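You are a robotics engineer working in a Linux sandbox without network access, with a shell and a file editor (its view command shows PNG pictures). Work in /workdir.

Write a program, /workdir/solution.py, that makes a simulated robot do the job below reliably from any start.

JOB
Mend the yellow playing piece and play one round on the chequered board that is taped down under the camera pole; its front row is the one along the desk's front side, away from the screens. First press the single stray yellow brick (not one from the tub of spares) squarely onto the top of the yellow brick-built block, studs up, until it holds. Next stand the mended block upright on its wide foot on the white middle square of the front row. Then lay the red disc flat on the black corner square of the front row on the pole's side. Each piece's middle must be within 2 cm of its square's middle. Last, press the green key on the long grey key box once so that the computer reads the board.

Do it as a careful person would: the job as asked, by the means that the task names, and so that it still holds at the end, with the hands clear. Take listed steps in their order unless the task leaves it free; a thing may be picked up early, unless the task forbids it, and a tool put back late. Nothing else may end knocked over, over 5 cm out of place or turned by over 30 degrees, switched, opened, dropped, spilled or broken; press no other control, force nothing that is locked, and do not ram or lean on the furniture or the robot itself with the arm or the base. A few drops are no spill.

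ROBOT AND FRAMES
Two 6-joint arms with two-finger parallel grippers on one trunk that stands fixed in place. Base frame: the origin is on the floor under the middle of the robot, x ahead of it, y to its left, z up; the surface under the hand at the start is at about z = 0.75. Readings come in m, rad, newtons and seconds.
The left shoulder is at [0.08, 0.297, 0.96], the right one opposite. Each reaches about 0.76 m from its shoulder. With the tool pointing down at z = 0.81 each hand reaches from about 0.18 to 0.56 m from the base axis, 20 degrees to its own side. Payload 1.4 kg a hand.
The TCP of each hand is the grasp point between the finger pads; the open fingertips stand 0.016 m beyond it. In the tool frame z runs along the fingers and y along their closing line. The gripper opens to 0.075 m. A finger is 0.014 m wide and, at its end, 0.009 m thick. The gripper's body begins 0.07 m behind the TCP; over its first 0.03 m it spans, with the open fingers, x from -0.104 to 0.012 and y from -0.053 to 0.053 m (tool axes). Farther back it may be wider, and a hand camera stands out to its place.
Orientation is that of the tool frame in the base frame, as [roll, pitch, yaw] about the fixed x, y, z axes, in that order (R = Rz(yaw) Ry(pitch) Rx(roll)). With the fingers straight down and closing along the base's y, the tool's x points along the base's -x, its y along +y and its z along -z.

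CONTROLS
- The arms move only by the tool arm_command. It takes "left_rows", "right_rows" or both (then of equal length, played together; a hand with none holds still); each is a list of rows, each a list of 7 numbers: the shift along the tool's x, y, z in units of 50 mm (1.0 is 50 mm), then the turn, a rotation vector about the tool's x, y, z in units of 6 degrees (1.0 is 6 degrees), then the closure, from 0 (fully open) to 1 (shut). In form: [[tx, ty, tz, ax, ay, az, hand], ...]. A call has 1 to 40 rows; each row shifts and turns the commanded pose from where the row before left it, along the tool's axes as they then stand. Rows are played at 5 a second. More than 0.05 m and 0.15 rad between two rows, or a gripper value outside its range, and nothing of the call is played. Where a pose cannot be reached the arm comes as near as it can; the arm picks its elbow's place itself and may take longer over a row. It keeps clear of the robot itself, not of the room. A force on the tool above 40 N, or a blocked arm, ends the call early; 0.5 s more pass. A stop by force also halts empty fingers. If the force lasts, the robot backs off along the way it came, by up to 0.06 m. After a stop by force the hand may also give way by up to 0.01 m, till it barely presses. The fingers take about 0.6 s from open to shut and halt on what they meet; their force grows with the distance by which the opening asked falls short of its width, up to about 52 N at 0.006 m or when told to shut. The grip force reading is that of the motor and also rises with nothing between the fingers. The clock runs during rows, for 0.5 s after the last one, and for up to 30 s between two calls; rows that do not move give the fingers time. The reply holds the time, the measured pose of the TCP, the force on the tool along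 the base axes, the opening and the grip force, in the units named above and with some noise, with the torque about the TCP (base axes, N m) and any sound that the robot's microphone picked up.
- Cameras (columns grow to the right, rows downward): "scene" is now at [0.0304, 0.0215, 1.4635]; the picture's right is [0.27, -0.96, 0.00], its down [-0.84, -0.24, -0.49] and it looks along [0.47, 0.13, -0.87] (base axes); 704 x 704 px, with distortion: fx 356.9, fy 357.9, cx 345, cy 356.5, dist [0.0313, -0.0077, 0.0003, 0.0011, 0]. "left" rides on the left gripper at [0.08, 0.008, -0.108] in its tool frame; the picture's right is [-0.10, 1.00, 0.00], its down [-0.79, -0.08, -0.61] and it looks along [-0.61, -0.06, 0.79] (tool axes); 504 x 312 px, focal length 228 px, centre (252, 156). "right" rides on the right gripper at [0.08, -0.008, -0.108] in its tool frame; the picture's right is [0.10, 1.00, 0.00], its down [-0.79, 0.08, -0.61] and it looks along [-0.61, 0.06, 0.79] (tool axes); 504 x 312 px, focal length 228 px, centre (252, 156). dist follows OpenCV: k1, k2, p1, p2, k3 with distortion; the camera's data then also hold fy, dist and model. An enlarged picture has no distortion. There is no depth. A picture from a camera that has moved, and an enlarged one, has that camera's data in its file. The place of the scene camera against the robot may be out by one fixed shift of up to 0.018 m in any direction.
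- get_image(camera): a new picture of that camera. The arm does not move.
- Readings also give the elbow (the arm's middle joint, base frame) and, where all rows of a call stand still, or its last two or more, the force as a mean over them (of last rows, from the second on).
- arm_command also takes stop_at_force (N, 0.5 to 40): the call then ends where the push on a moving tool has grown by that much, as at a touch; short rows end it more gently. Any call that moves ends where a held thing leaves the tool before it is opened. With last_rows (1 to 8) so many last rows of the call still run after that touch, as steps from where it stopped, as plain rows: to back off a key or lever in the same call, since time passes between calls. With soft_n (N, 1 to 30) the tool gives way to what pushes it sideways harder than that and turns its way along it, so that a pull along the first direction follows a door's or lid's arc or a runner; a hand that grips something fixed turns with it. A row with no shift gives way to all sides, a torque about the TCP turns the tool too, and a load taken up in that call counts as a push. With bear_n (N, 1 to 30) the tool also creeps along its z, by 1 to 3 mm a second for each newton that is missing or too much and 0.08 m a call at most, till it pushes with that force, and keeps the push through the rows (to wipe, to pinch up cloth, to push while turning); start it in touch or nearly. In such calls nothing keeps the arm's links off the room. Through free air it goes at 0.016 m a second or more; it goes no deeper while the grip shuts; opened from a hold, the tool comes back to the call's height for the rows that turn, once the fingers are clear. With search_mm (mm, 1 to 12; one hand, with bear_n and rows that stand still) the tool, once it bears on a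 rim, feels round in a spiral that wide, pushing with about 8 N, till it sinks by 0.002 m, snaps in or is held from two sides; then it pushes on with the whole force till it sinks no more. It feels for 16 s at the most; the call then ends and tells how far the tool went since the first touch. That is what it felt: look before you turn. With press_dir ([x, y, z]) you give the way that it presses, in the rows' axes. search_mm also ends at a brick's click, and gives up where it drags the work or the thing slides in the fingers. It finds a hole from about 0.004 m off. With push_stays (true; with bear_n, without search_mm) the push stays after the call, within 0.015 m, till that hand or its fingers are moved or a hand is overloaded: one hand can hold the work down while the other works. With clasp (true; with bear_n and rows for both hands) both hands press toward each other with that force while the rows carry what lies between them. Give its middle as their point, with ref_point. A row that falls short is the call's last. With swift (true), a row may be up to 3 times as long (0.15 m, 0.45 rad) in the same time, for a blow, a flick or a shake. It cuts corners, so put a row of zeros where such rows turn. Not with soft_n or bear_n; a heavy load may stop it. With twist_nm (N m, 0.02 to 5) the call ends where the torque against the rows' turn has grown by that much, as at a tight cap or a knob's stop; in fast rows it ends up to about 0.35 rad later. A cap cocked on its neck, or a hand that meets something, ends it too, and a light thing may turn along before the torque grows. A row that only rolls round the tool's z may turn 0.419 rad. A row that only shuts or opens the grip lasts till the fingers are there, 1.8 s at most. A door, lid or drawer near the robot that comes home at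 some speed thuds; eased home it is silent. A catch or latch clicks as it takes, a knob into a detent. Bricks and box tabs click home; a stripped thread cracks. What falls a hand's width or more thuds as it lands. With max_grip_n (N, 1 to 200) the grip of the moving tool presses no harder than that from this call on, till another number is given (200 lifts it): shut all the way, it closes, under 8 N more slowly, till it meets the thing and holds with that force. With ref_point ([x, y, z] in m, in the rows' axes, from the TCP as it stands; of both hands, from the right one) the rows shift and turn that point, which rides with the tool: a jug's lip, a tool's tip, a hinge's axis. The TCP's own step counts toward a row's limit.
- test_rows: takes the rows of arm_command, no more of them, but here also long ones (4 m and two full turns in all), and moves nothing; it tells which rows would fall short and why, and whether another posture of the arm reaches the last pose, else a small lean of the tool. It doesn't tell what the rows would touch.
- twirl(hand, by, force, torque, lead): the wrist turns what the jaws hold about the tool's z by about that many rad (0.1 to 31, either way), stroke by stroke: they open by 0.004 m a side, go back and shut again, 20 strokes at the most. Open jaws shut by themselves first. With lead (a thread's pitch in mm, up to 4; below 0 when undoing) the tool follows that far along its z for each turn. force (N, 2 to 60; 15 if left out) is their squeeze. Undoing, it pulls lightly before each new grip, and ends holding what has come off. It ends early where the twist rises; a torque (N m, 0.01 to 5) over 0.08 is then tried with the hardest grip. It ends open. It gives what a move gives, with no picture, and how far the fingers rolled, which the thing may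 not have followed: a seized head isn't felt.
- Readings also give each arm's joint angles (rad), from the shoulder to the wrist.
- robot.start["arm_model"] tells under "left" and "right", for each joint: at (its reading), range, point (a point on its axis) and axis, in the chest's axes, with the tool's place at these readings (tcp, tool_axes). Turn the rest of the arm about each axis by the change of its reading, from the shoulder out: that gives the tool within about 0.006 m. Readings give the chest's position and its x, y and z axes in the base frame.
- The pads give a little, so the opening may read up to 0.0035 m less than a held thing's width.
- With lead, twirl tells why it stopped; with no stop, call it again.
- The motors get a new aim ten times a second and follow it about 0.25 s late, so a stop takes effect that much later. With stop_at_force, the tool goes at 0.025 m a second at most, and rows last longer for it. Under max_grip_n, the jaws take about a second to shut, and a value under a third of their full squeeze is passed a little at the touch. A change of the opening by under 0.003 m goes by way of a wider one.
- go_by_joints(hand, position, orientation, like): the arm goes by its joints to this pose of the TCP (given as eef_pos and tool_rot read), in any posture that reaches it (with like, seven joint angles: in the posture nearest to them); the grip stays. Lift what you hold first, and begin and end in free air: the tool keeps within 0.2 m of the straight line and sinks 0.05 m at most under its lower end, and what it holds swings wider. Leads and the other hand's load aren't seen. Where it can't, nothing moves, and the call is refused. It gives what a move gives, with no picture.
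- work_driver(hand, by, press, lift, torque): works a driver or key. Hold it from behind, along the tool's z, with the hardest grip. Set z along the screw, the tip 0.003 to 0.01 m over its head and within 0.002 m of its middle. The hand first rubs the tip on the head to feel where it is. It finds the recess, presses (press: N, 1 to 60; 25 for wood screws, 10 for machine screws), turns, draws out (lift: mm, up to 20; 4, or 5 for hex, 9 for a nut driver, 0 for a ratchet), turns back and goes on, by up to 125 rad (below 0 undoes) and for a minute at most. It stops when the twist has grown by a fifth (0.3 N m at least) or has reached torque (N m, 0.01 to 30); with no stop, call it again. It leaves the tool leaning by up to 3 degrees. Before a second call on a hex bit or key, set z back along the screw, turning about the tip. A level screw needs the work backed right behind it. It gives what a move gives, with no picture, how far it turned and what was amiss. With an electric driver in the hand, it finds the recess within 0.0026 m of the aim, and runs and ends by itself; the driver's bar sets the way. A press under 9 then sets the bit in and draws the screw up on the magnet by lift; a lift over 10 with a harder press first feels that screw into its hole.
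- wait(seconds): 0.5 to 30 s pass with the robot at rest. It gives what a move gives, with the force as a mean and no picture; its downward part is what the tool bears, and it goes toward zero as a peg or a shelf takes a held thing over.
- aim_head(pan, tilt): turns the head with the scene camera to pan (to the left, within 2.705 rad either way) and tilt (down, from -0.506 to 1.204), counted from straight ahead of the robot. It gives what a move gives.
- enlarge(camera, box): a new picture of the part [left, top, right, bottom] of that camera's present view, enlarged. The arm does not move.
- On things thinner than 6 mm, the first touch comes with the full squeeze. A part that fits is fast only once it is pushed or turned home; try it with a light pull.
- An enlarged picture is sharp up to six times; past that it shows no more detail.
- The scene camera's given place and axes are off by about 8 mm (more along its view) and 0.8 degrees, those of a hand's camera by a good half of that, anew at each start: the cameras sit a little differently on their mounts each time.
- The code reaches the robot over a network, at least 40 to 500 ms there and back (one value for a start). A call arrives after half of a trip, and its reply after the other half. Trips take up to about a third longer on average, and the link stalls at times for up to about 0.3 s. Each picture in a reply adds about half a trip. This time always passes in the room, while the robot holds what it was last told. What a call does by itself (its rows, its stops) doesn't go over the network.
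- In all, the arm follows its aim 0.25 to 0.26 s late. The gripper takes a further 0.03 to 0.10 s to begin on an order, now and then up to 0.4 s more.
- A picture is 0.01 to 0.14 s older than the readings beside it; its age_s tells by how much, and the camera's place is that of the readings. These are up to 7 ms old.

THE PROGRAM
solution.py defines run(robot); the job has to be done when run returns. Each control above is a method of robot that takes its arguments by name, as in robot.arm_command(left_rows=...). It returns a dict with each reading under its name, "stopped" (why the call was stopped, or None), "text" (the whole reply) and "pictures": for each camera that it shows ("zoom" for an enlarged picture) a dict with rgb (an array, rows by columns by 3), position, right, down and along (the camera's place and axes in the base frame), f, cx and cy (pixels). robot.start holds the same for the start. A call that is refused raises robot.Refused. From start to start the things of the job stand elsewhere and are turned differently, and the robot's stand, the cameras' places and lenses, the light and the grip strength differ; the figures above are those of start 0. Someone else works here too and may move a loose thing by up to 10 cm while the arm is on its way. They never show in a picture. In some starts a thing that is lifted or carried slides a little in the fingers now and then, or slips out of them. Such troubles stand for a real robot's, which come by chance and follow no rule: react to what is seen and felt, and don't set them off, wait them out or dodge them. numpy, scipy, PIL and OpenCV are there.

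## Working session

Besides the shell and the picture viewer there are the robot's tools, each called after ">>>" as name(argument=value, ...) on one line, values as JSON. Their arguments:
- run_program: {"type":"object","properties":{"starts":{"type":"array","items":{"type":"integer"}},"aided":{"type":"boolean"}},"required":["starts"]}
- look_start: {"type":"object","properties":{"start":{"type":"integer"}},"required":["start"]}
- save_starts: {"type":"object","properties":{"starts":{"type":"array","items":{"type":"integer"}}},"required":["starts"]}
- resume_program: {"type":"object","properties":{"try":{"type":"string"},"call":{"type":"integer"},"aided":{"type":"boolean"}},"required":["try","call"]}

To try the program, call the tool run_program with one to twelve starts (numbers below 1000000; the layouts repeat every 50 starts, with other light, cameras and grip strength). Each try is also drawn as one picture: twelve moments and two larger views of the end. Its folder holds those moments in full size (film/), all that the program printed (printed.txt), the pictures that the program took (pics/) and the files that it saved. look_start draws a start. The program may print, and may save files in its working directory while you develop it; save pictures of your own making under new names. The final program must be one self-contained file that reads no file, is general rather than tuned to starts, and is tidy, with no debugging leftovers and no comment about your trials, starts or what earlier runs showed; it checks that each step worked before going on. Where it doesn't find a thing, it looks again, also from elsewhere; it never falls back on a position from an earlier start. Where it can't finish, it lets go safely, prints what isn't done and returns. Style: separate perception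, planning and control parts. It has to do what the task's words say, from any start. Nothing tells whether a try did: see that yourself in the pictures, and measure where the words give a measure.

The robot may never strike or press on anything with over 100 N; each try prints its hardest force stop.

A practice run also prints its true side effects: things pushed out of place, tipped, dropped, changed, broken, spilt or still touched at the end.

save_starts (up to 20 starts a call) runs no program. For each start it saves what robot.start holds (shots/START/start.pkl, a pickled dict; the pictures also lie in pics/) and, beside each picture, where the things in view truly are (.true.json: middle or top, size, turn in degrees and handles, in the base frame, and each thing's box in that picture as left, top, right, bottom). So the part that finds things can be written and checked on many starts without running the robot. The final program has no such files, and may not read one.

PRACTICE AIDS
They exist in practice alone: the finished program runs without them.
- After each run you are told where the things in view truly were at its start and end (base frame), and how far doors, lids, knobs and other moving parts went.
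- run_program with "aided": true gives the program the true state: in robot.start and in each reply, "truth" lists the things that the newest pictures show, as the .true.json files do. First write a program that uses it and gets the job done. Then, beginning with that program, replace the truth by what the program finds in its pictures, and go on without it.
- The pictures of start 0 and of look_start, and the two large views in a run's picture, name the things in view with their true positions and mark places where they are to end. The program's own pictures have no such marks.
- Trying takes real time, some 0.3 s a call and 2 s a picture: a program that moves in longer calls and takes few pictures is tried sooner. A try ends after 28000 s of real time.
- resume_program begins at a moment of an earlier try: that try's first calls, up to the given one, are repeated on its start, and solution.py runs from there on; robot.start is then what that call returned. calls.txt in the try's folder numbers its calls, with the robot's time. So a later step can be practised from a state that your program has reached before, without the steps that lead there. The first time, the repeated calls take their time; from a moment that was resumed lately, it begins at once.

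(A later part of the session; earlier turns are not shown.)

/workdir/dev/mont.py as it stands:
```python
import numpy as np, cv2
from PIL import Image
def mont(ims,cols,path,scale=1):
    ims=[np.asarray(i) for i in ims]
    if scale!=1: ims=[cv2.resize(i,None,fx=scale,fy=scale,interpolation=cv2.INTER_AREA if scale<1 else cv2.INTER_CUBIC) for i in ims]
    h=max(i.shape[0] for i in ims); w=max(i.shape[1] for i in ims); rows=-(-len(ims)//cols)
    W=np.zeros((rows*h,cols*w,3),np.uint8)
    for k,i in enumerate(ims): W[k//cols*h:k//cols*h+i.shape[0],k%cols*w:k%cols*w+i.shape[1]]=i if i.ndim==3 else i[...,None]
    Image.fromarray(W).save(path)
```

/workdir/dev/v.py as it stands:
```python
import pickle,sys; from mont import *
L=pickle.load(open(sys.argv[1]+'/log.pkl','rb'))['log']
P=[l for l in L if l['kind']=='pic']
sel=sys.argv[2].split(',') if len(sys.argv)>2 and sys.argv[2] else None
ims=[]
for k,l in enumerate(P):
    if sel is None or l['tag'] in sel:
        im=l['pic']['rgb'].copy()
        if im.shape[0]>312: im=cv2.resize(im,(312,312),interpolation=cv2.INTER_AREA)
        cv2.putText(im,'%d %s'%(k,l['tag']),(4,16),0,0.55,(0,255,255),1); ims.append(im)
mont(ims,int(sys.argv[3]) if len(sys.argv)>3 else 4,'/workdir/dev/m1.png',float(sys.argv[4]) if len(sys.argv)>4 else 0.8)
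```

View /workdir/start0/pics/000_scene.png

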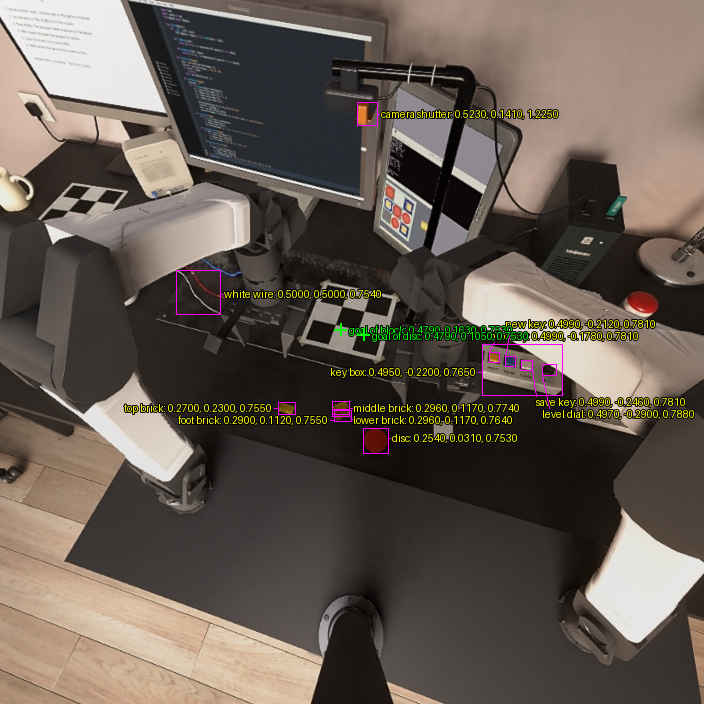

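```bash
cd /workdir/dev; python3 v.py ../runs/007_start0 "" 4 0.9; cat ../runs/007_start0/printed.txt | cut -c1-250; cat an2.py
```

```text
mount [ 0.073   0.0038 -0.1016] 0.7907230044754852
brick iou 0.96 [0.2696 0.2204 0.7551] [ 5.2 -0.7 90.7] rms 0.45
 settle t 10.2 [0.2677 0.2165 0.7987] err mm [-0.3  0.9  1.1] deg [-0.27  0.29 -0.17] F [-2.2, 3.5, 0.7] op 0.0749 0.1 None
    miss [-1.3  0.2 -1.2]
brick iou 0.96 [0.2657 0.2184 0.7487] [-10.7  -1.1  90.7] rms 0.29
 settle t 12.7 [0.2645 0.2252 0.7829] err mm [ 0.3  1.  -0.4] deg [ 0.66  0.43 -0.05] F [3.4, -2.3, -1.8] op 0.0749 0.1 None
    miss [-0.5  0.3 -0.1]
brick iou 0.96 [0.2696 0.2222 0.7529] [-0.3 -1.6 91. ] rms 0.38
STOP stopped in row 10 (left hand): the force on the tool changed by as much as was asked; the commanded pose now lies on the row's line, as far along as the tool got
touch t 17.9 [0.2707 0.2208 0.7654] err mm [0. 0. 0.] deg [0. 0. 0.] F [2.4, -1.1, 0.6] op 0.0344 0.1 stopped in row 10 (left hand): the force on the tool changed by as much as was asked; the commanded pose now lies on the row's line, as far along as
time: 17.9
left_eef_pos: [0.2707, 0.2208, 0.7654]
left_tool_rot: [3.109, 0.012, 1.585]
left_wrist_force: [2.4, -1.1, 0.6]
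left_moment: [0.01, 0.1, 0.0]
left_opening: 0.0344
left_gripper_force: 0.1
left_joint angles: [0.532, 0.281, 0.0, 2.498, 0.328, 1.578, -1.025]
left_elbow: [0.1407, 0.2525, 1.2121
tcp above base [-0.0015 -0.0014  0.0125]
touch iou 0.97 [0.267  0.2206 0.7498] [-0.2 -1.6 91. ] rms 0.45
tcp above base [ 0.     -0.0041  0.0155]
up t 19.1 [0.2705 0.2211 0.7655] err mm [-0.2  0.3 -0.9] deg [0.06 0.   0.  ] F [2.0, 0.2, -0.1] op 0.0344 0.0 None
shut t 20.7 [0.2706 0.2213 0.7658] err mm [-0.1  0.5 -0.6] deg [0.17 0.   0.  ] F [0.3, 0.0, 0.1] op 0.0147 52.1 None
lift t 22.1 [0.2666 0.2241 0.8226] err mm [-4.1  3.3 -3.8] deg [ 0.79  0.99 -0.  ] F [0.4, -0.7, -2.0] op 0.0147 51.6 None
held iou 0.68 [0.2663 0.219  0.7885] [21.1 -2.3 92.7] rms 0.85
in hand [-0.0052 -0.0009  0.0341] [   1.8   21.  -178.5]
block iou 0.96 [0.2923 0.1018 0.7514] [ -3.8  -1.7 130.1] rms 0.34
 settle t 27.3 [0.2798 0.1233 0.8481] err mm [-1.8  1.9 -2.9] deg [1.29 0.58 0.44] F [1.5, -1.7, -2.6] op 0.0147 51.8 None
    miss [-0.3  0.3 -0.4]
 settle t 29.1 [0.2799 0.123  0.8326] err mm [-0.7  1.3  1.5] deg [0.43 0.   0.11] F [-1.0, -0.4, 1.2] op 0.0147 51.7 None
    miss [-0.6  1.  -0.9]
 settle t 29.9 [0.2811 0.1218 0.8327] err mm [-0.2  1.1  0.7] deg [ 0.44 -0.2   0.15] F [0.4, 0.9, 0.5] op 0.0147 52.4 None
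    miss [ 0.6 -0.2 -0.8]
 settle t 31.7 [0.2816 0.1216 0.8238] err mm [0.4 0.8 2.1] deg [ 0.24  0.05 -0.02] F [0.2, -0.3, 2.0] op 0.0147 52.4 None
    miss [0.8 0.3 0.3]
 settle t 33.5 [0.282  0.1206 0.8168] err mm [1.4 0.5 1.8] deg [ 0.05 -0.25 -0.03] F [-0.3, 1.0, 2.3] op 0.0147 51.5 None
    miss [ 1.  -0.2  0.3]
 settle t 34.2 [0.2805 0.1211 0.8157] err mm [0.8 0.7 1. ] deg [ 0.21 -0.19 -0.1 ] F [0.1, 1.0, 1.9] op 0.0147 51.8 None
    miss [-0.5  0.3 -0.8]
 settle t 36.0 [0.2819 0.1203 0.8118] err mm [0.2 1.4 0.1] deg [ 0.28  0.01 -0.11] F [0.8, 0.7, 1.0] op 0.0147 51.8 None
    miss [ 0.8 -0.3 -0.7]
 settle t 36.8 [0.2797 0.121  0.8112] err mm [-1.2  1.8 -1.2] deg [0.33 0.11 0.05] F [-0.6, 0.8, 0.5] op 0.0147 51.4 None
    miss [-1.4  0.4 -1.3]
STOP stopped in row 3 (left hand): it sank and bears again, or is held from two sides; the commanded pose is now the measured one
time: 44.3
left_eef_pos: [0.3341, 0.0698, 0.7978]
left_tool_rot: [3.124, 0.544, 2.241]
left_wrist_force: [0.5, -0.3, 1.2]
left_mean force: [-4.39, 5.18, 12.85]
left_moment: [-0.03, -0.05, 0.01]
left_opening: 0.0147
left_gripper_force: 51.9
left_joint angles: [0.677, 0.311, 0.0, 2.325, -0.031, 1.473, -0.192]
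left_elbow: [0.1377, 0.2353, 1.2094]
right_eef_pos: [0.25, -0.3514, 0.9498]
right_tool_rot: [-3.131, 0.005, 3.138]
right_wrist_force: [0.1, 0.1, -0.4]
right_mean force: [0.09, 0.08, -0.12]
right_moment: [-0.01, -0.02, 0.02]
right_opening: 0.0749
right_gripper_force: 0.0
right_joint angles: [-0.209, -0.122, 0.0, 2.059, 1.197, 1.581, -0.208]
right_elbow: [0.051, -0.2975, 1.221]
left joints allow a turn about the tool's z of: [1.92, -2.269]
the left tool went since the first touch: [0.0509, -0.0458, -0.0023]
chest position: [-0.0001, -0.0003, 0.96]
chest axes: [[1.0, 0.0, 0.0], [0.0, 1.0, 0.0], [0.0, 0.0, 1.0]]
head pan, tilt: [0.274, 1.065]
stopped in row 3 (left hand): it sank and bears again, or is held from two sides; the commanded pose is now the measured one
search t 44.3 [0.3341 0.0698 0.7978] err mm [0. 0. 0.] deg [0. 0. 0.] F [0.5, -0.3, 1.2] op 0.0147 51.9 stopped in row 3 (left hand): it sank and bears again, or is held from two sides; the commanded pose is now the measured one
lift t 46.1 [0.3275 0.0751 0.8087] err mm [-6.6  5.3 -9.1] deg [1.08 1.31 0.03] F [-0.3, 0.1, -2.1] op 0.0147 52.2 None
import pickle,cv2,sys; from lib import *
from scipy.optimize import least_squares
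from scipy.ndimage import map_coordinates
def board_pose(pic,c,yaw,sx=0.059,sy=0.058):
    g=cv2.GaussianBlur(pic['rgb'].astype(np.float32).mean(2),(0,0),1.0)
    Rz=rv([0,0,yaw]); pts=[];nrm=[]
    for i in(-1,0,1):
        for j in(-1,0,1):
            if (i+j)%2==0:
                for n in([1,0],[-1,0],[0,1],[0,-1]):
                    n=np.array(n);t=n[::-1]
                    for u in np.linspace(-.4,.4,9):
                        a=(np.array([i,j])+n*.5+t*u)*[sx,sy]; pts.append([*a,0]); nrm.append([*n,0])
    pts=np.array(pts)@Rz.T+c; nrm=np.array(nrm,float)@Rz.T; tan=np.cross(nrm,[0,0,1])
    R0=camR(pic);p0=pic['position']
    def pr(x,P):
        X=(P-p0-x[:3])@(rv(x[3:])@R0); return pic['f']*X[:,:2]/X[:,2:]+[pic['cx'],pic['cy']]-0.5
    samp=lambda u: map_coordinates(g,[u[...,1],u[...,0]],order=1,cval=np.nan)
    best=None
    for dx in np.arange(-.04,.041,.003):
        for dy in np.arange(-.04,.041,.003):
            for w in(-.06,0,.06):
                x=np.array([dx,dy,0,0,0,w]); s=np.nansum(samp(pr(x,pts+nrm*.007))-samp(pr(x,pts-nrm*.007)))
                if best is None or s>best[0]: best=(s,x)
    x=best[1]
    for rad in(14,10,6,4,3,3):
        u=pr(x,pts); t=pr(x,pts+tan*1e-4)-u; n=np.c_[t[:,1],-t[:,0]]; n/=np.linalg.norm(n,axis=1)[:,None]
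        n*=np.sign(((pr(x,pts+nrm*1e-4)-u)*n).sum(1))[:,None]
        o=np.arange(-rad,rad+.01,.25); pf=samp(u[:,None]+n[:,None]*o[None,:,None]); d=np.gradient(pf,axis=1)
        ok=np.isfinite(d).all(1); d=np.nan_to_num(d); w=np.clip(d-0.5*d.max(1,keepdims=True),0,None); off=(w*o).sum(1)/(w.sum(1)+1e-9); ok&=d.max(1)>4
        tg=u+n*off[:,None]
        f=lambda y:(((pr(y[:6],pts)-tg)*n).sum(1)+y[6])[ok]
        r=least_squares(f,np.r_[x,0],loss='cauchy',f_scale=rad/8); x=r.x[:6]
    return x,np.median(abs(r.fun)),ok.sum(),r.x[6]
if __name__=='__main__':
    D=pickle.load(open(sys.argv[1]+'/log.pkl','rb')); L=D['log']
    T=truth(D['start'])['front centre square']; yaw=np.radians(T['yaw']+90); c=np.array(T['top'])+rv([0,0,yaw])@[0.059,0,0]
    for l in L:
        if l['kind']=='pic' and l['tag']=='board':
            h=l['cam']; x,e,n,b=board_pose(l['pic'],c,yaw)
            R=Rot.from_euler('xyz',l['r'][h+'_tool_rot']).as_matrix(); p=np.array(l['r'][h+'_eef_pos'])
            tcp=l['pic']['position']+x[:3]+rv(x[3:])@(p-l['pic']['position'])
            print('dcam',np.round(x[:3]*1e3,1),'dtcp',np.round((tcp-p)*1e3,1),'deg',np.round(np.degrees(x[3:]),2),'tool',np.round(np.degrees(R.T@x[3:]),2),'res %.2f %d %.2f'%(e,n,b),np.round(l['r'][h+'_joint angles'],2))
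```

View /workdir/dev/m1.png

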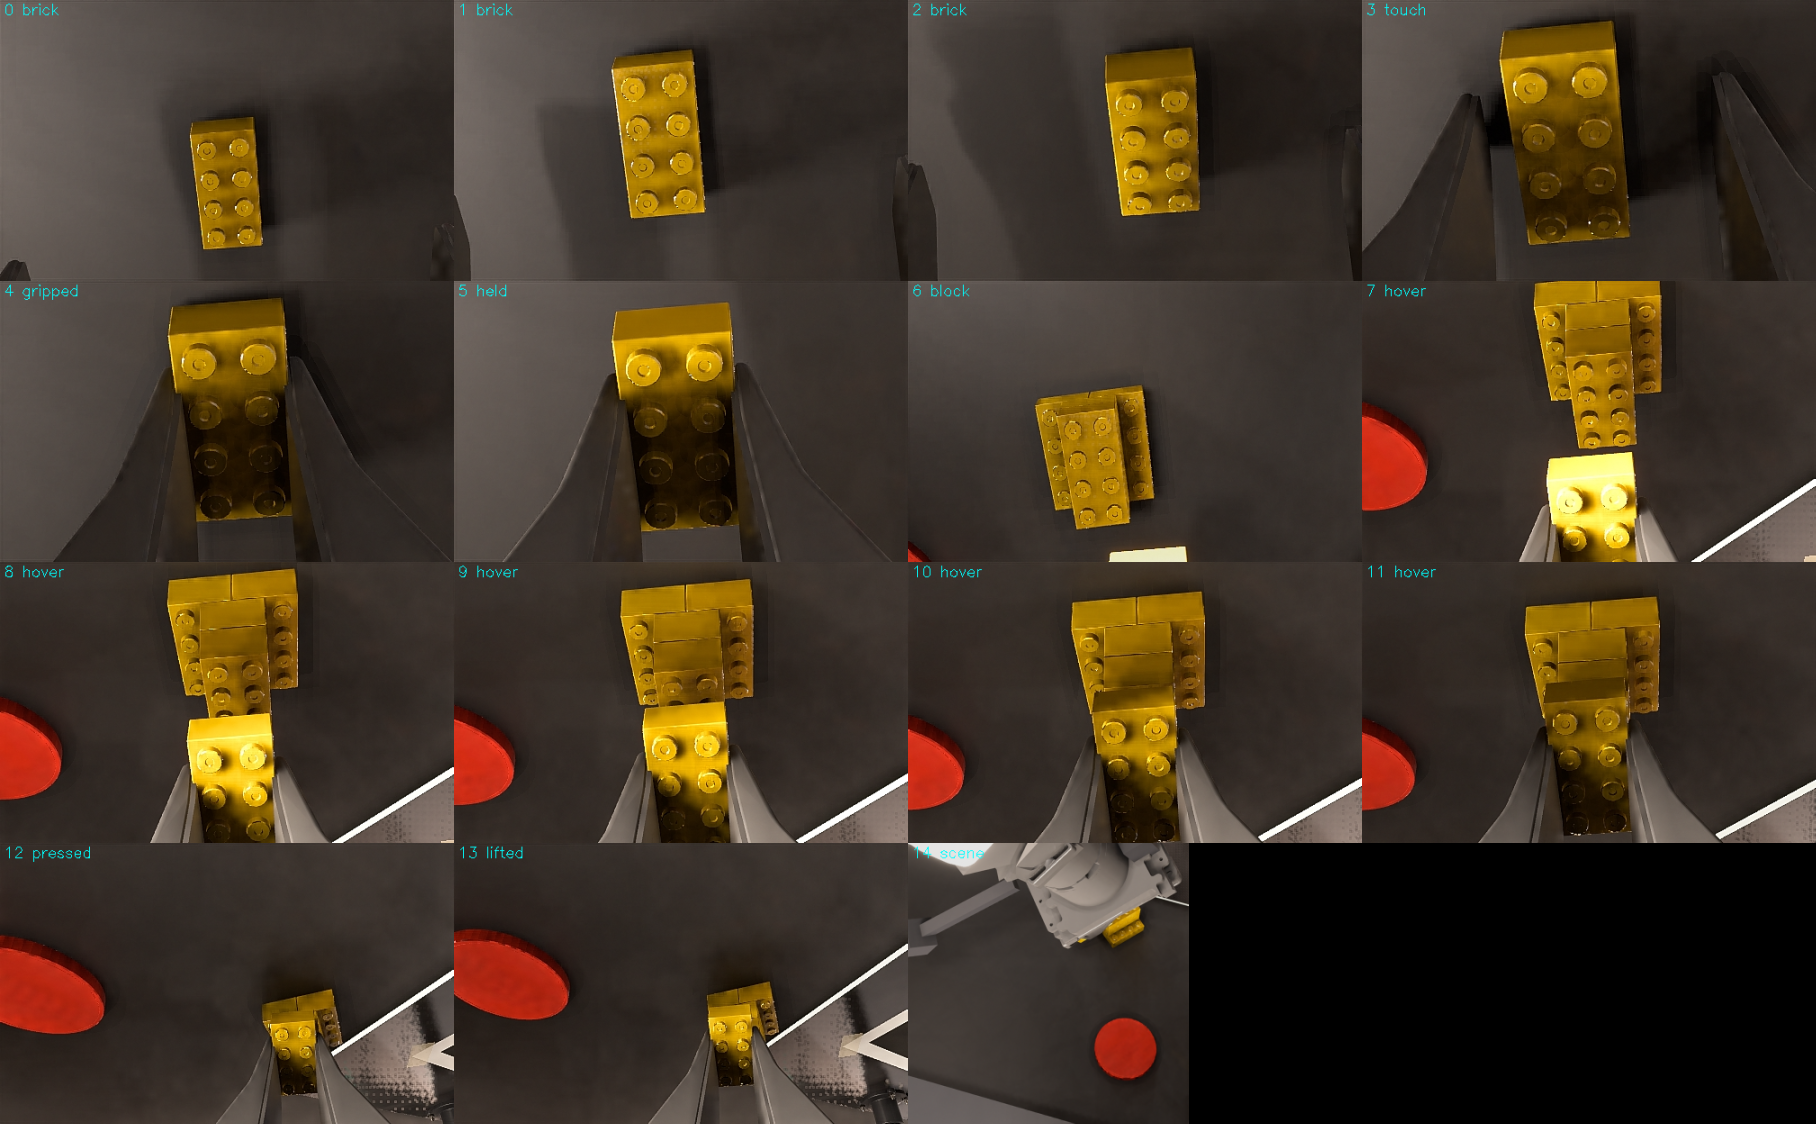

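```bash
mkdir -p /workdir/src && cd /workdir/src && cat > a_geom.py <<'EOF'
"""Mend the yellow block, set it and the red disc on the taped board, press the green key.

The file has four parts: geometry, perception, planning and control. Poses are 4 x 4
matrices in the base frame, lengths are in metres and angles in radians.
"""
import itertools

import cv2
import numpy as np
from scipy.ndimage import gaussian_filter1d
from scipy.optimize import least_squares, minimize
from scipy.spatial import ConvexHull
from scipy.spatial.transform import Rotation

# ======================================================================================
# Geometry
# ======================================================================================

MM = 0.001
DEG = np.pi / 180
X, Y, Z = np.eye(3)


def rotation(vector):
    """The matrix of a rotation vector."""
    return cv2.Rodrigues(np.asarray(vector, float))[0]


def rotvec(matrix):
    """The rotation vector of a matrix."""
    return Rotation.from_matrix(matrix).as_rotvec()


def frame(axes=np.eye(3), origin=(0, 0, 0)):
    pose = np.eye(4)
    pose[:3, :3], pose[:3, 3] = axes, origin
    return pose


def turn(vector):
    return frame(rotation(vector))


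def shift(vector):
    return frame(origin=vector)


def inverse(pose):
    return frame(pose[:3, :3].T, -pose[:3, :3].T @ pose[:3, 3])


def apply(pose, points):
    return np.asarray(points) @ pose[:3, :3].T + pose[:3, 3]


def turned_about(pose, vector, point):
    """The pose after a rotation about a point, both given in the pose's parent frame."""
    return shift(point) @ turn(vector) @ shift(-np.asarray(point)) @ pose


def difference(goal, pose):
    """Shift and rotation vector, along the base axes, that take a pose to a goal."""
    return np.r_[goal[:3, 3] - pose[:3, 3], rotvec(goal[:3, :3] @ pose[:3, :3].T)]


def displaced(pose, step):
    """The pose after a step as `difference` gives it."""
    return frame(rotation(step[3:]) @ pose[:3, :3], pose[:3, 3] + step[:3])


def unit(vector):
    return vector / (np.linalg.norm(vector, axis=-1, keepdims=True) + 1e-12)


def heading(vector):
    return np.arctan2(vector[1], vector[0])


def level_distance(a, b):
    return float(np.hypot(a[0] - b[0], a[1] - b[1]))


def circle(count):
    angles = np.linspace(0, 2 * np.pi, count, endpoint=False)
    return np.c_[np.cos(angles), np.sin(angles), np.zeros(count)]


CORNERS = np.array(list(itertools.product((-1, 1), repeat=3)))
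EOF
cat > b_edge.py <<'EOF'


# ======================================================================================
# Perception
# ======================================================================================

STUD_PITCH = 8 * MM
BRICK = np.array([31.8, 15.8, 9.6]) * MM


class View:
    """A picture together with the camera that took it."""

    def __init__(self, picture, pose=None):
        self.rgb = picture["rgb"]
        self.pose = self.stated_pose(picture) if pose is None else pose
        self.origin = self.pose[:3, 3]
        self.focal = np.array([picture["f"], picture.get("fy") or picture["f"]])
        self.centre = np.array([picture["cx"], picture["cy"]]) - 0.5
        self.size = np.array(self.rgb.shape[1::-1])
        if picture.get("dist") is not None:
            matrix = np.array([[self.focal[0], 0, self.centre[0]], [0, self.focal[1], self.centre[1]], [0, 0, 1]])
            self.rgb = cv2.undistort(self.rgb, matrix, np.array(picture["dist"], float))

    @staticmethod
    def stated_pose(picture):
        axes = np.array([picture["right"], picture["down"], picture["along"]]).T
        return frame(Rotation.from_matrix(axes).as_matrix(), picture["position"])

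    def local(self, points):
        return (np.asarray(points) - self.origin) @ self.pose[:3, :3]

    def project(self, points):
        local = self.local(points)
        return local[..., :2] / np.maximum(local[..., 2:], 1e-3) * self.focal + self.centre

    def rays(self, pixels):
        flat = (np.asarray(pixels, float) - self.centre) / self.focal
        return unit(np.concatenate([flat, np.ones_like(flat[..., :1])], -1) @ self.pose[:3, :3].T)

    def on_level(self, pixels, height):
        """Where the pixels' rays meet a level plane."""
        rays = self.rays(pixels)
        return self.origin + rays * (height - self.origin[2]) / np.minimum(rays[..., 2:], -1e-3)

    def contains(self, pixels, margin=0):
        return ((pixels >= margin) & (pixels <= self.size - 1 - margin)).all(-1)

    def scale_at(self, point):
        """Pixels to the metre at a point."""
        return self.focal[0] / self.local(point)[2]

    def outline(self, solids, scale=1.0):
        """The mask of convex solids, each given by its corners."""
        mask = np.zeros((int(self.size[1] * scale), int(self.size[0] * scale)), np.uint8)
        for corners in solids:
            pixels = np.clip((self.project(corners) + 0.5) * scale - 0.5, -2e4, 2e4)
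            cv2.fillConvexPoly(mask, cv2.convexHull(np.round(pixels * 16).astype(np.int32)), 1, shift=4)
        return mask

    def edge_normals(self, points, tangents):
        """The pixels of points on edges, and the edges' normals in the picture."""
        pixels = self.project(points)
        along = self.project(points + tangents * 1e-4) - pixels
        return pixels, unit(np.stack([along[..., 1], -along[..., 0]], -1))


def sample(image, pixels):
    """Values of an image between its pixels; zero outside."""
    flat = np.ascontiguousarray(pixels, np.float32).reshape(-1, pixels.shape[-2], 2)
    values = cv2.remap(image, flat, None, cv2.INTER_LINEAR, borderValue=0)
    return values.reshape(pixels.shape[:-1] + image.shape[2:])


class BrickShape:
    """Edges and solids of the single brick (no storeys) or of the block (foot and storeys).

    The origin lies in the middle of the underside and x runs along the bricks.
    """

    def __init__(self, storeys):
        self.storeys = storeys
        self.height = (storeys + 1) * BRICK[2]
        self.middle = Z * self.height / 2
        columns = STUD_PITCH * np.array([-1.5, -0.5, 0.5, 1.5])
        studs = [(x, y, self.height) for x in columns for y in columns[1:3]]
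        seats = [(0, 0, level * BRICK[2]) for level in range(bool(storeys), storeys + 1)]
        if storeys:
            seats += [(0, -STUD_PITCH, 0), (0, STUD_PITCH, 0)]
            studs += [(x, y, BRICK[2]) for x in columns for y in columns[::3]]
        self.bricks = np.array(seats) + Z * BRICK[2] / 2
        self.solids = [middle + CORNERS * BRICK / 2 for middle in self.bricks]
        self.solids += [np.r_[circle(8), circle(8) + Z * 0.75] * 2.4 * MM + stud for stud in studs]
        edges = [edge for middle in self.bricks for edge in self._box_edges(middle)]
        for stud in np.array(studs):
            edges.append(self._ring(stud + Z * 1.8 * MM, 2.35 * MM, 16, Z))
            edges.append(self._ring(stud + Z * 1.8 * MM, 0.85 * MM, 8, Z))
            edges.append(self._ring(stud, 2.4 * MM, 16, circle(16)))
        self.points, self.tangents, self.facing = np.concatenate(edges, 1)

    @staticmethod
    def _box_edges(middle):
        for axis in range(3):
            steps = np.linspace(-1, 1, int(BRICK[axis] / (0.9 * MM)) + 2)[1:-1, None]
            along = np.eye(3)[axis]
            for corner in CORNERS[CORNERS[:, axis] == 1]:
                points = middle + (corner * (1 - along) + steps * along) * BRICK / 2
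                yield np.stack(np.broadcast_arrays(points, along, np.zeros(3)))

    @staticmethod
    def _ring(middle, radius, count, facing):
        ring = circle(count)
        return np.stack(np.broadcast_arrays(middle + radius * ring, np.cross(ring, Z), facing))

    def placed(self, pose):
        return [apply(pose, solid) for solid in self.solids]

    def visible_edges(self, pose, eye):
        """Points and tangents, in the shape's frame, of the edges that an eye can see."""
        sight = unit(apply(inverse(pose), eye) - self.points) + 1e-9
        seen = ((self.facing * sight).sum(1) > 0.12) | ~self.facing.any(1)
        for middle in self.bricks:
            near = (middle - BRICK / 2 + 1e-5 - self.points) / sight
            far = (middle + BRICK / 2 - 1e-5 - self.points) / sight
            enters, leaves = np.minimum(near, far).max(1), np.maximum(near, far).min(1)
            seen &= ~((enters < leaves) & (leaves > 0))
        return self.points[seen], self.tangents[seen]


class EdgeFitter:
    """Finds the pose at which a shape's edges lie on the edges of one view."""

    BINS = 8

    def __init__(self, view, hidden=()):
        self.view = view
        self.open = 1 - cv2.dilate(view.outline(hidden), np.ones((7, 7), np.uint8)).astype(np.float32)
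        rgb = view.rgb.astype(np.float32)
        light = rgb[..., :2].mean(2)
        norm = 32 * (cv2.GaussianBlur(light, (0, 0), 5) + 15)
        self.tensor = np.zeros(light.shape + (2,), np.float32)
        for channel in (light, light - rgb[..., 2]):
            smooth = cv2.GaussianBlur(channel, (0, 0), 0.8)
            gx, gy = cv2.Scharr(smooth, cv2.CV_32F, 1, 0) / norm, cv2.Scharr(smooth, cv2.CV_32F, 0, 1) / norm
            self.tensor += np.dstack([gx * gx - gy * gy, 2 * gx * gy])

    @staticmethod
    def _across(tensor, normals):
        nx, ny = normals[..., 0], normals[..., 1]
        return np.sqrt(np.clip(tensor[..., 0] * (nx * nx - ny * ny) + tensor[..., 1] * 2 * nx * ny, 0, None))

    def _profiles(self, pixels, normals, offsets):
        """Edge strength along each point's normal."""
        spots = pixels[:, None] + normals[:, None] * offsets[:, None]
        return self._across(sample(self.tensor, spots), normals[:, None])

    def _edges(self, shape, pose):
        points, tangents = shape.visible_edges(pose, self.view.origin)
        clear = sample(self.open, self.view.project(apply(pose, points))) > 0.9
        return points[clear], tangents[clear]

    def _in_picture(self, pose, points, tangents):
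        return self.view.edge_normals(apply(pose, points), tangents @ pose[:3, :3].T)

    def score(self, shape, pose):
        """From 0 to 1: how well the picture shows the edges of the shape at this pose."""
        points, tangents = self._edges(shape, pose)
        if len(points) < 40:
            return 0.0
        strength = self._profiles(*self._in_picture(pose, points, tangents), np.array([-0.7, 0, 0.7])).max(1)
        return float((strength / (strength + 0.03)).mean())

    def refine(self, shape, pose, widths=(3, 2, 1.5, 1.5, 1.2, 1.2)):
        """Draws the shape's edges onto the nearest edges of the picture."""
        for width in widths:
            points, tangents = self._edges(shape, pose)
            if len(points) < 40:
                break
            pixels, normals = self._in_picture(pose, points, tangents)
            offsets = np.arange(-2.5 * width - 2, 2.5 * width + 2.01, 0.25)
            strength = gaussian_filter1d(self._profiles(pixels, normals, offsets), 3.5, axis=1)
            peaks = (strength >= np.roll(strength, 1, 1)) & (strength > np.roll(strength, -1, 1))
            peaks[:, [0, -1]] = False
            merit = peaks * strength / (strength + 0.04) * np.exp(-0.5 * (offsets / (1.5 * width)) ** 2)
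            targets = pixels + normals * offsets[merit.argmax(1), None]
            for _ in range(4):
                placed = apply(pose, points)
                local = self.view.local(placed)
                miss = ((self.view.project(placed) - targets) * normals).sum(1)
                slope = np.c_[normals, -(normals * local[:, :2]).sum(1) / local[:, 2]] / local[:, 2:]
                slope = slope @ self.view.pose[:3, :3].T * self.view.focal[0]
                jacobian = np.c_[slope, np.cross(placed - pose[:3, 3], slope)]
                weighted = jacobian.T * merit.max(1) / (1 + (miss / (0.6 * width)) ** 2)
                damping = np.diag([1e4] * 3 + [30] * 3)
                pose = displaced(pose, -np.linalg.solve(weighted @ jacobian + damping, weighted @ miss))
        return pose

    def _response_maps(self, border):
        """Half-size maps of edge strength, one for each edge direction."""
        maps = []
        for normal in circle(2 * self.BINS)[:self.BINS]:
            strength = self._across(self.tensor, normal)
            strength = cv2.GaussianBlur(cv2.dilate(strength / (strength + 0.05), np.ones((3, 3))), (0, 0), 1.2)
            strength -= 0.7 * cv2.GaussianBlur(strength, (0, 0), 7)
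            maps.append(np.pad((strength * self.open)[::2, ::2], border))
        return np.array(maps)

    def search(self, shape, guesses, radius, tries=4):
        """Slides each guess over the picture by up to `radius`; returns the best score and pose."""
        scale = self.view.scale_at(apply(guesses[0], shape.middle))
        reach = int(np.clip(radius * scale / 2, 2, 24))
        maps = self._response_maps(2 * reach)
        windows = np.lib.stride_tricks.sliding_window_view(maps, (2 * reach + 1,) * 2, (1, 2))
        found, seen_at = [], None
        for pose in guesses:
            if seen_at is None or np.trace(seen_at[:3, :3].T @ pose[:3, :3]) < 1 + 2 * np.cos(12 * DEG):
                seen_at = pose
                points, tangents = (a[::2] for a in shape.visible_edges(pose, self.view.origin))
            pixels, normals = self._in_picture(pose, points, tangents)
            bins = np.round(heading(normals.T) / np.pi * self.BINS).astype(int) % self.BINS
            cells = np.clip(np.round(pixels / 2).astype(int) + reach, 0, np.array(windows.shape[2:0:-1]) - 1)
            response = windows[bins, cells[:, 1], cells[:, 0]].mean(0)
            row, column = np.unravel_index(response.argmax(), response.shape)
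            found.append((response.max(), pose, 2 * (np.array([column, row]) - reach)))
        results = []
        for _, pose, slide in sorted(found, key=lambda item: -item[0])[:tries]:
            step = self.view.pose[:3, :2] @ slide / self.view.scale_at(apply(pose, shape.middle))
            pose = self.refine(shape, shift(step) @ pose)
            results.append((self.score(shape, pose), pose))
        return max(results, key=lambda item: item[0])


def poses_around(shape, pose, eye, tilt, yaw, depth):
    """Guesses around a pose, within so much tilt, yaw and distance from the eye."""
    def span(limit, step):
        return np.linspace(-limit, limit, 2 * int(round(limit / step)) + 1) if limit >= step / 2 else [0]
    middle = apply(pose, shape.middle)
    sight = unit(middle - eye)
    across = unit(np.cross(Z, sight))
    return [shift(sight * d) @ turned_about(pose, a * across + b * np.cross(across, Z) + c * Z, middle)
            for c in span(yaw, 3 * DEG) for a in span(tilt, 3 * DEG) for b in span(tilt, 4 * DEG)
            for d in span(depth, 4 * MM)]
EOF
cat > /workdir/dev/t1.py <<'EOF'
import sys,pickle,time; sys.path.insert(0,'/workdir/dev')
exec(open('/workdir/src/a_geom.py').read()+open('/workdir/src/b_edge.py').read())
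from mont import mont
np.set_printoptions(precision=1,suppress=True,linewidth=200)
def over(v,S,T,s=1.6):
    im=cv2.resize(v.rgb,None,fx=s,fy=s,interpolation=cv2.INTER_CUBIC)
    for u in v.project(apply(T,S.visible_edges(T,v.origin)[0])): cv2.circle(im,tuple(np.round(((u+.5)*s-.5)*16).astype(int)),10,(0,90,255),-1,cv2.LINE_AA,4)
    return im
def desc(T): return np.r_[T[:3,3]*1e3,np.degrees([-T[1,2],T[0,2],heading(T[:3,0])])]
P=[l for l in pickle.load(open('../runs/007_start0/log.pkl','rb'))['log'] if l['kind']=='pic']
B=BrickShape(0);K=BrickShape(2); ims=[]
def tool(l): return frame(Rotation.from_euler('xyz',l['r']['left_tool_rot']).as_matrix(),l['r']['left_eef_pos'])
DOWN=turn(Y*np.pi)
for k in (4,5,7,8,9,10,11):
    v=View(P[k]['pic']); T=tool(P[k]); t0=time.time(); F=EdgeFitter(v); G=T@shift([0,0,0.016])@DOWN
    s,Tb=F.search(B,poses_around(B,G,v.origin,6*DEG,3*DEG,8*MM),6*MM)
    print(k,'held %.2f'%s,desc(DOWN@inverse(T)@Tb),'%.1fs'%(time.time()-t0),end=' | '); im=over(v,B,Tb)
    if k>=7:
        t0=time.time(); F=EdgeFitter(v,B.placed(Tb)); G=frame(rotation(Z*130*DEG),[0.2923,0.1018,0.7514])
        s,Tk=F.search(K,poses_around(K,G,v.origin,6*DEG,3*DEG,8*MM),6*MM); print('block %.2f'%s,desc(Tk),'rel',desc(inverse(Tk)@Tb),'%.1fs'%(time.time()-t0),end=''); im=over(v,K,Tk)
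    print(); ims.append(im[:,150:650])
mont(ims,4,'m1.png',0.9)
EOF
cd /workdir/dev && python3 t1.py
```

```text
4 held 0.74 [  1.8   0.1 -18.2   1.   -2.8   0.1] 2.0s | 
5 held 0.74 [  1.8   0.1 -18.2   0.9  -2.6  -0. ] 2.0s | 
7 held 0.55 [ -5.2  -0.8 -20.   -2.7  -3.5  -1.3] 1.2s | block 0.75 [296.5 101.5 756.3  -3.3  -1.4 129.5] rel [ 19.2   2.1  72.8   4.7  24.7 178.6] 1.8s
8 held 0.73 [  2.1   0.3 -18.3   2.2  -3.8   0.6] 1.1s | block 0.75 [295.7 101.5 755.6  -3.6  -1.5 129.4] rel [  11.2    0.1   62.4   -0.4   24.9 -179.3] 1.7s
9 held 0.74 [  2.1   0.5 -18.2   2.3  -3.9   1.4] 1.2s | block 0.74 [295.3 102.1 754.9  -3.5  -1.4 129.4] rel [  10.6   -0.3   54.1   -0.6   25.  -178.5] 1.7s
10 held 0.73 [  1.8   0.5 -18.2   2.7  -3.    1.3] 1.3s | block 0.78 [294.8 101.5 755.3  -3.4  -1.7 129.4] rel [  11.8   -0.3   45.6   -0.5   23.8 -178.5] 1.8s
11 held 0.72 [  2.2   0.8 -18.8   4.1  -3.    1.5] 1.3s | block 0.76 [294.5 101.9 755.2  -3.4  -1.7 129.5] rel [  11.5    0.1   40.7   -1.9   23.8 -178. ] 1.6s
```

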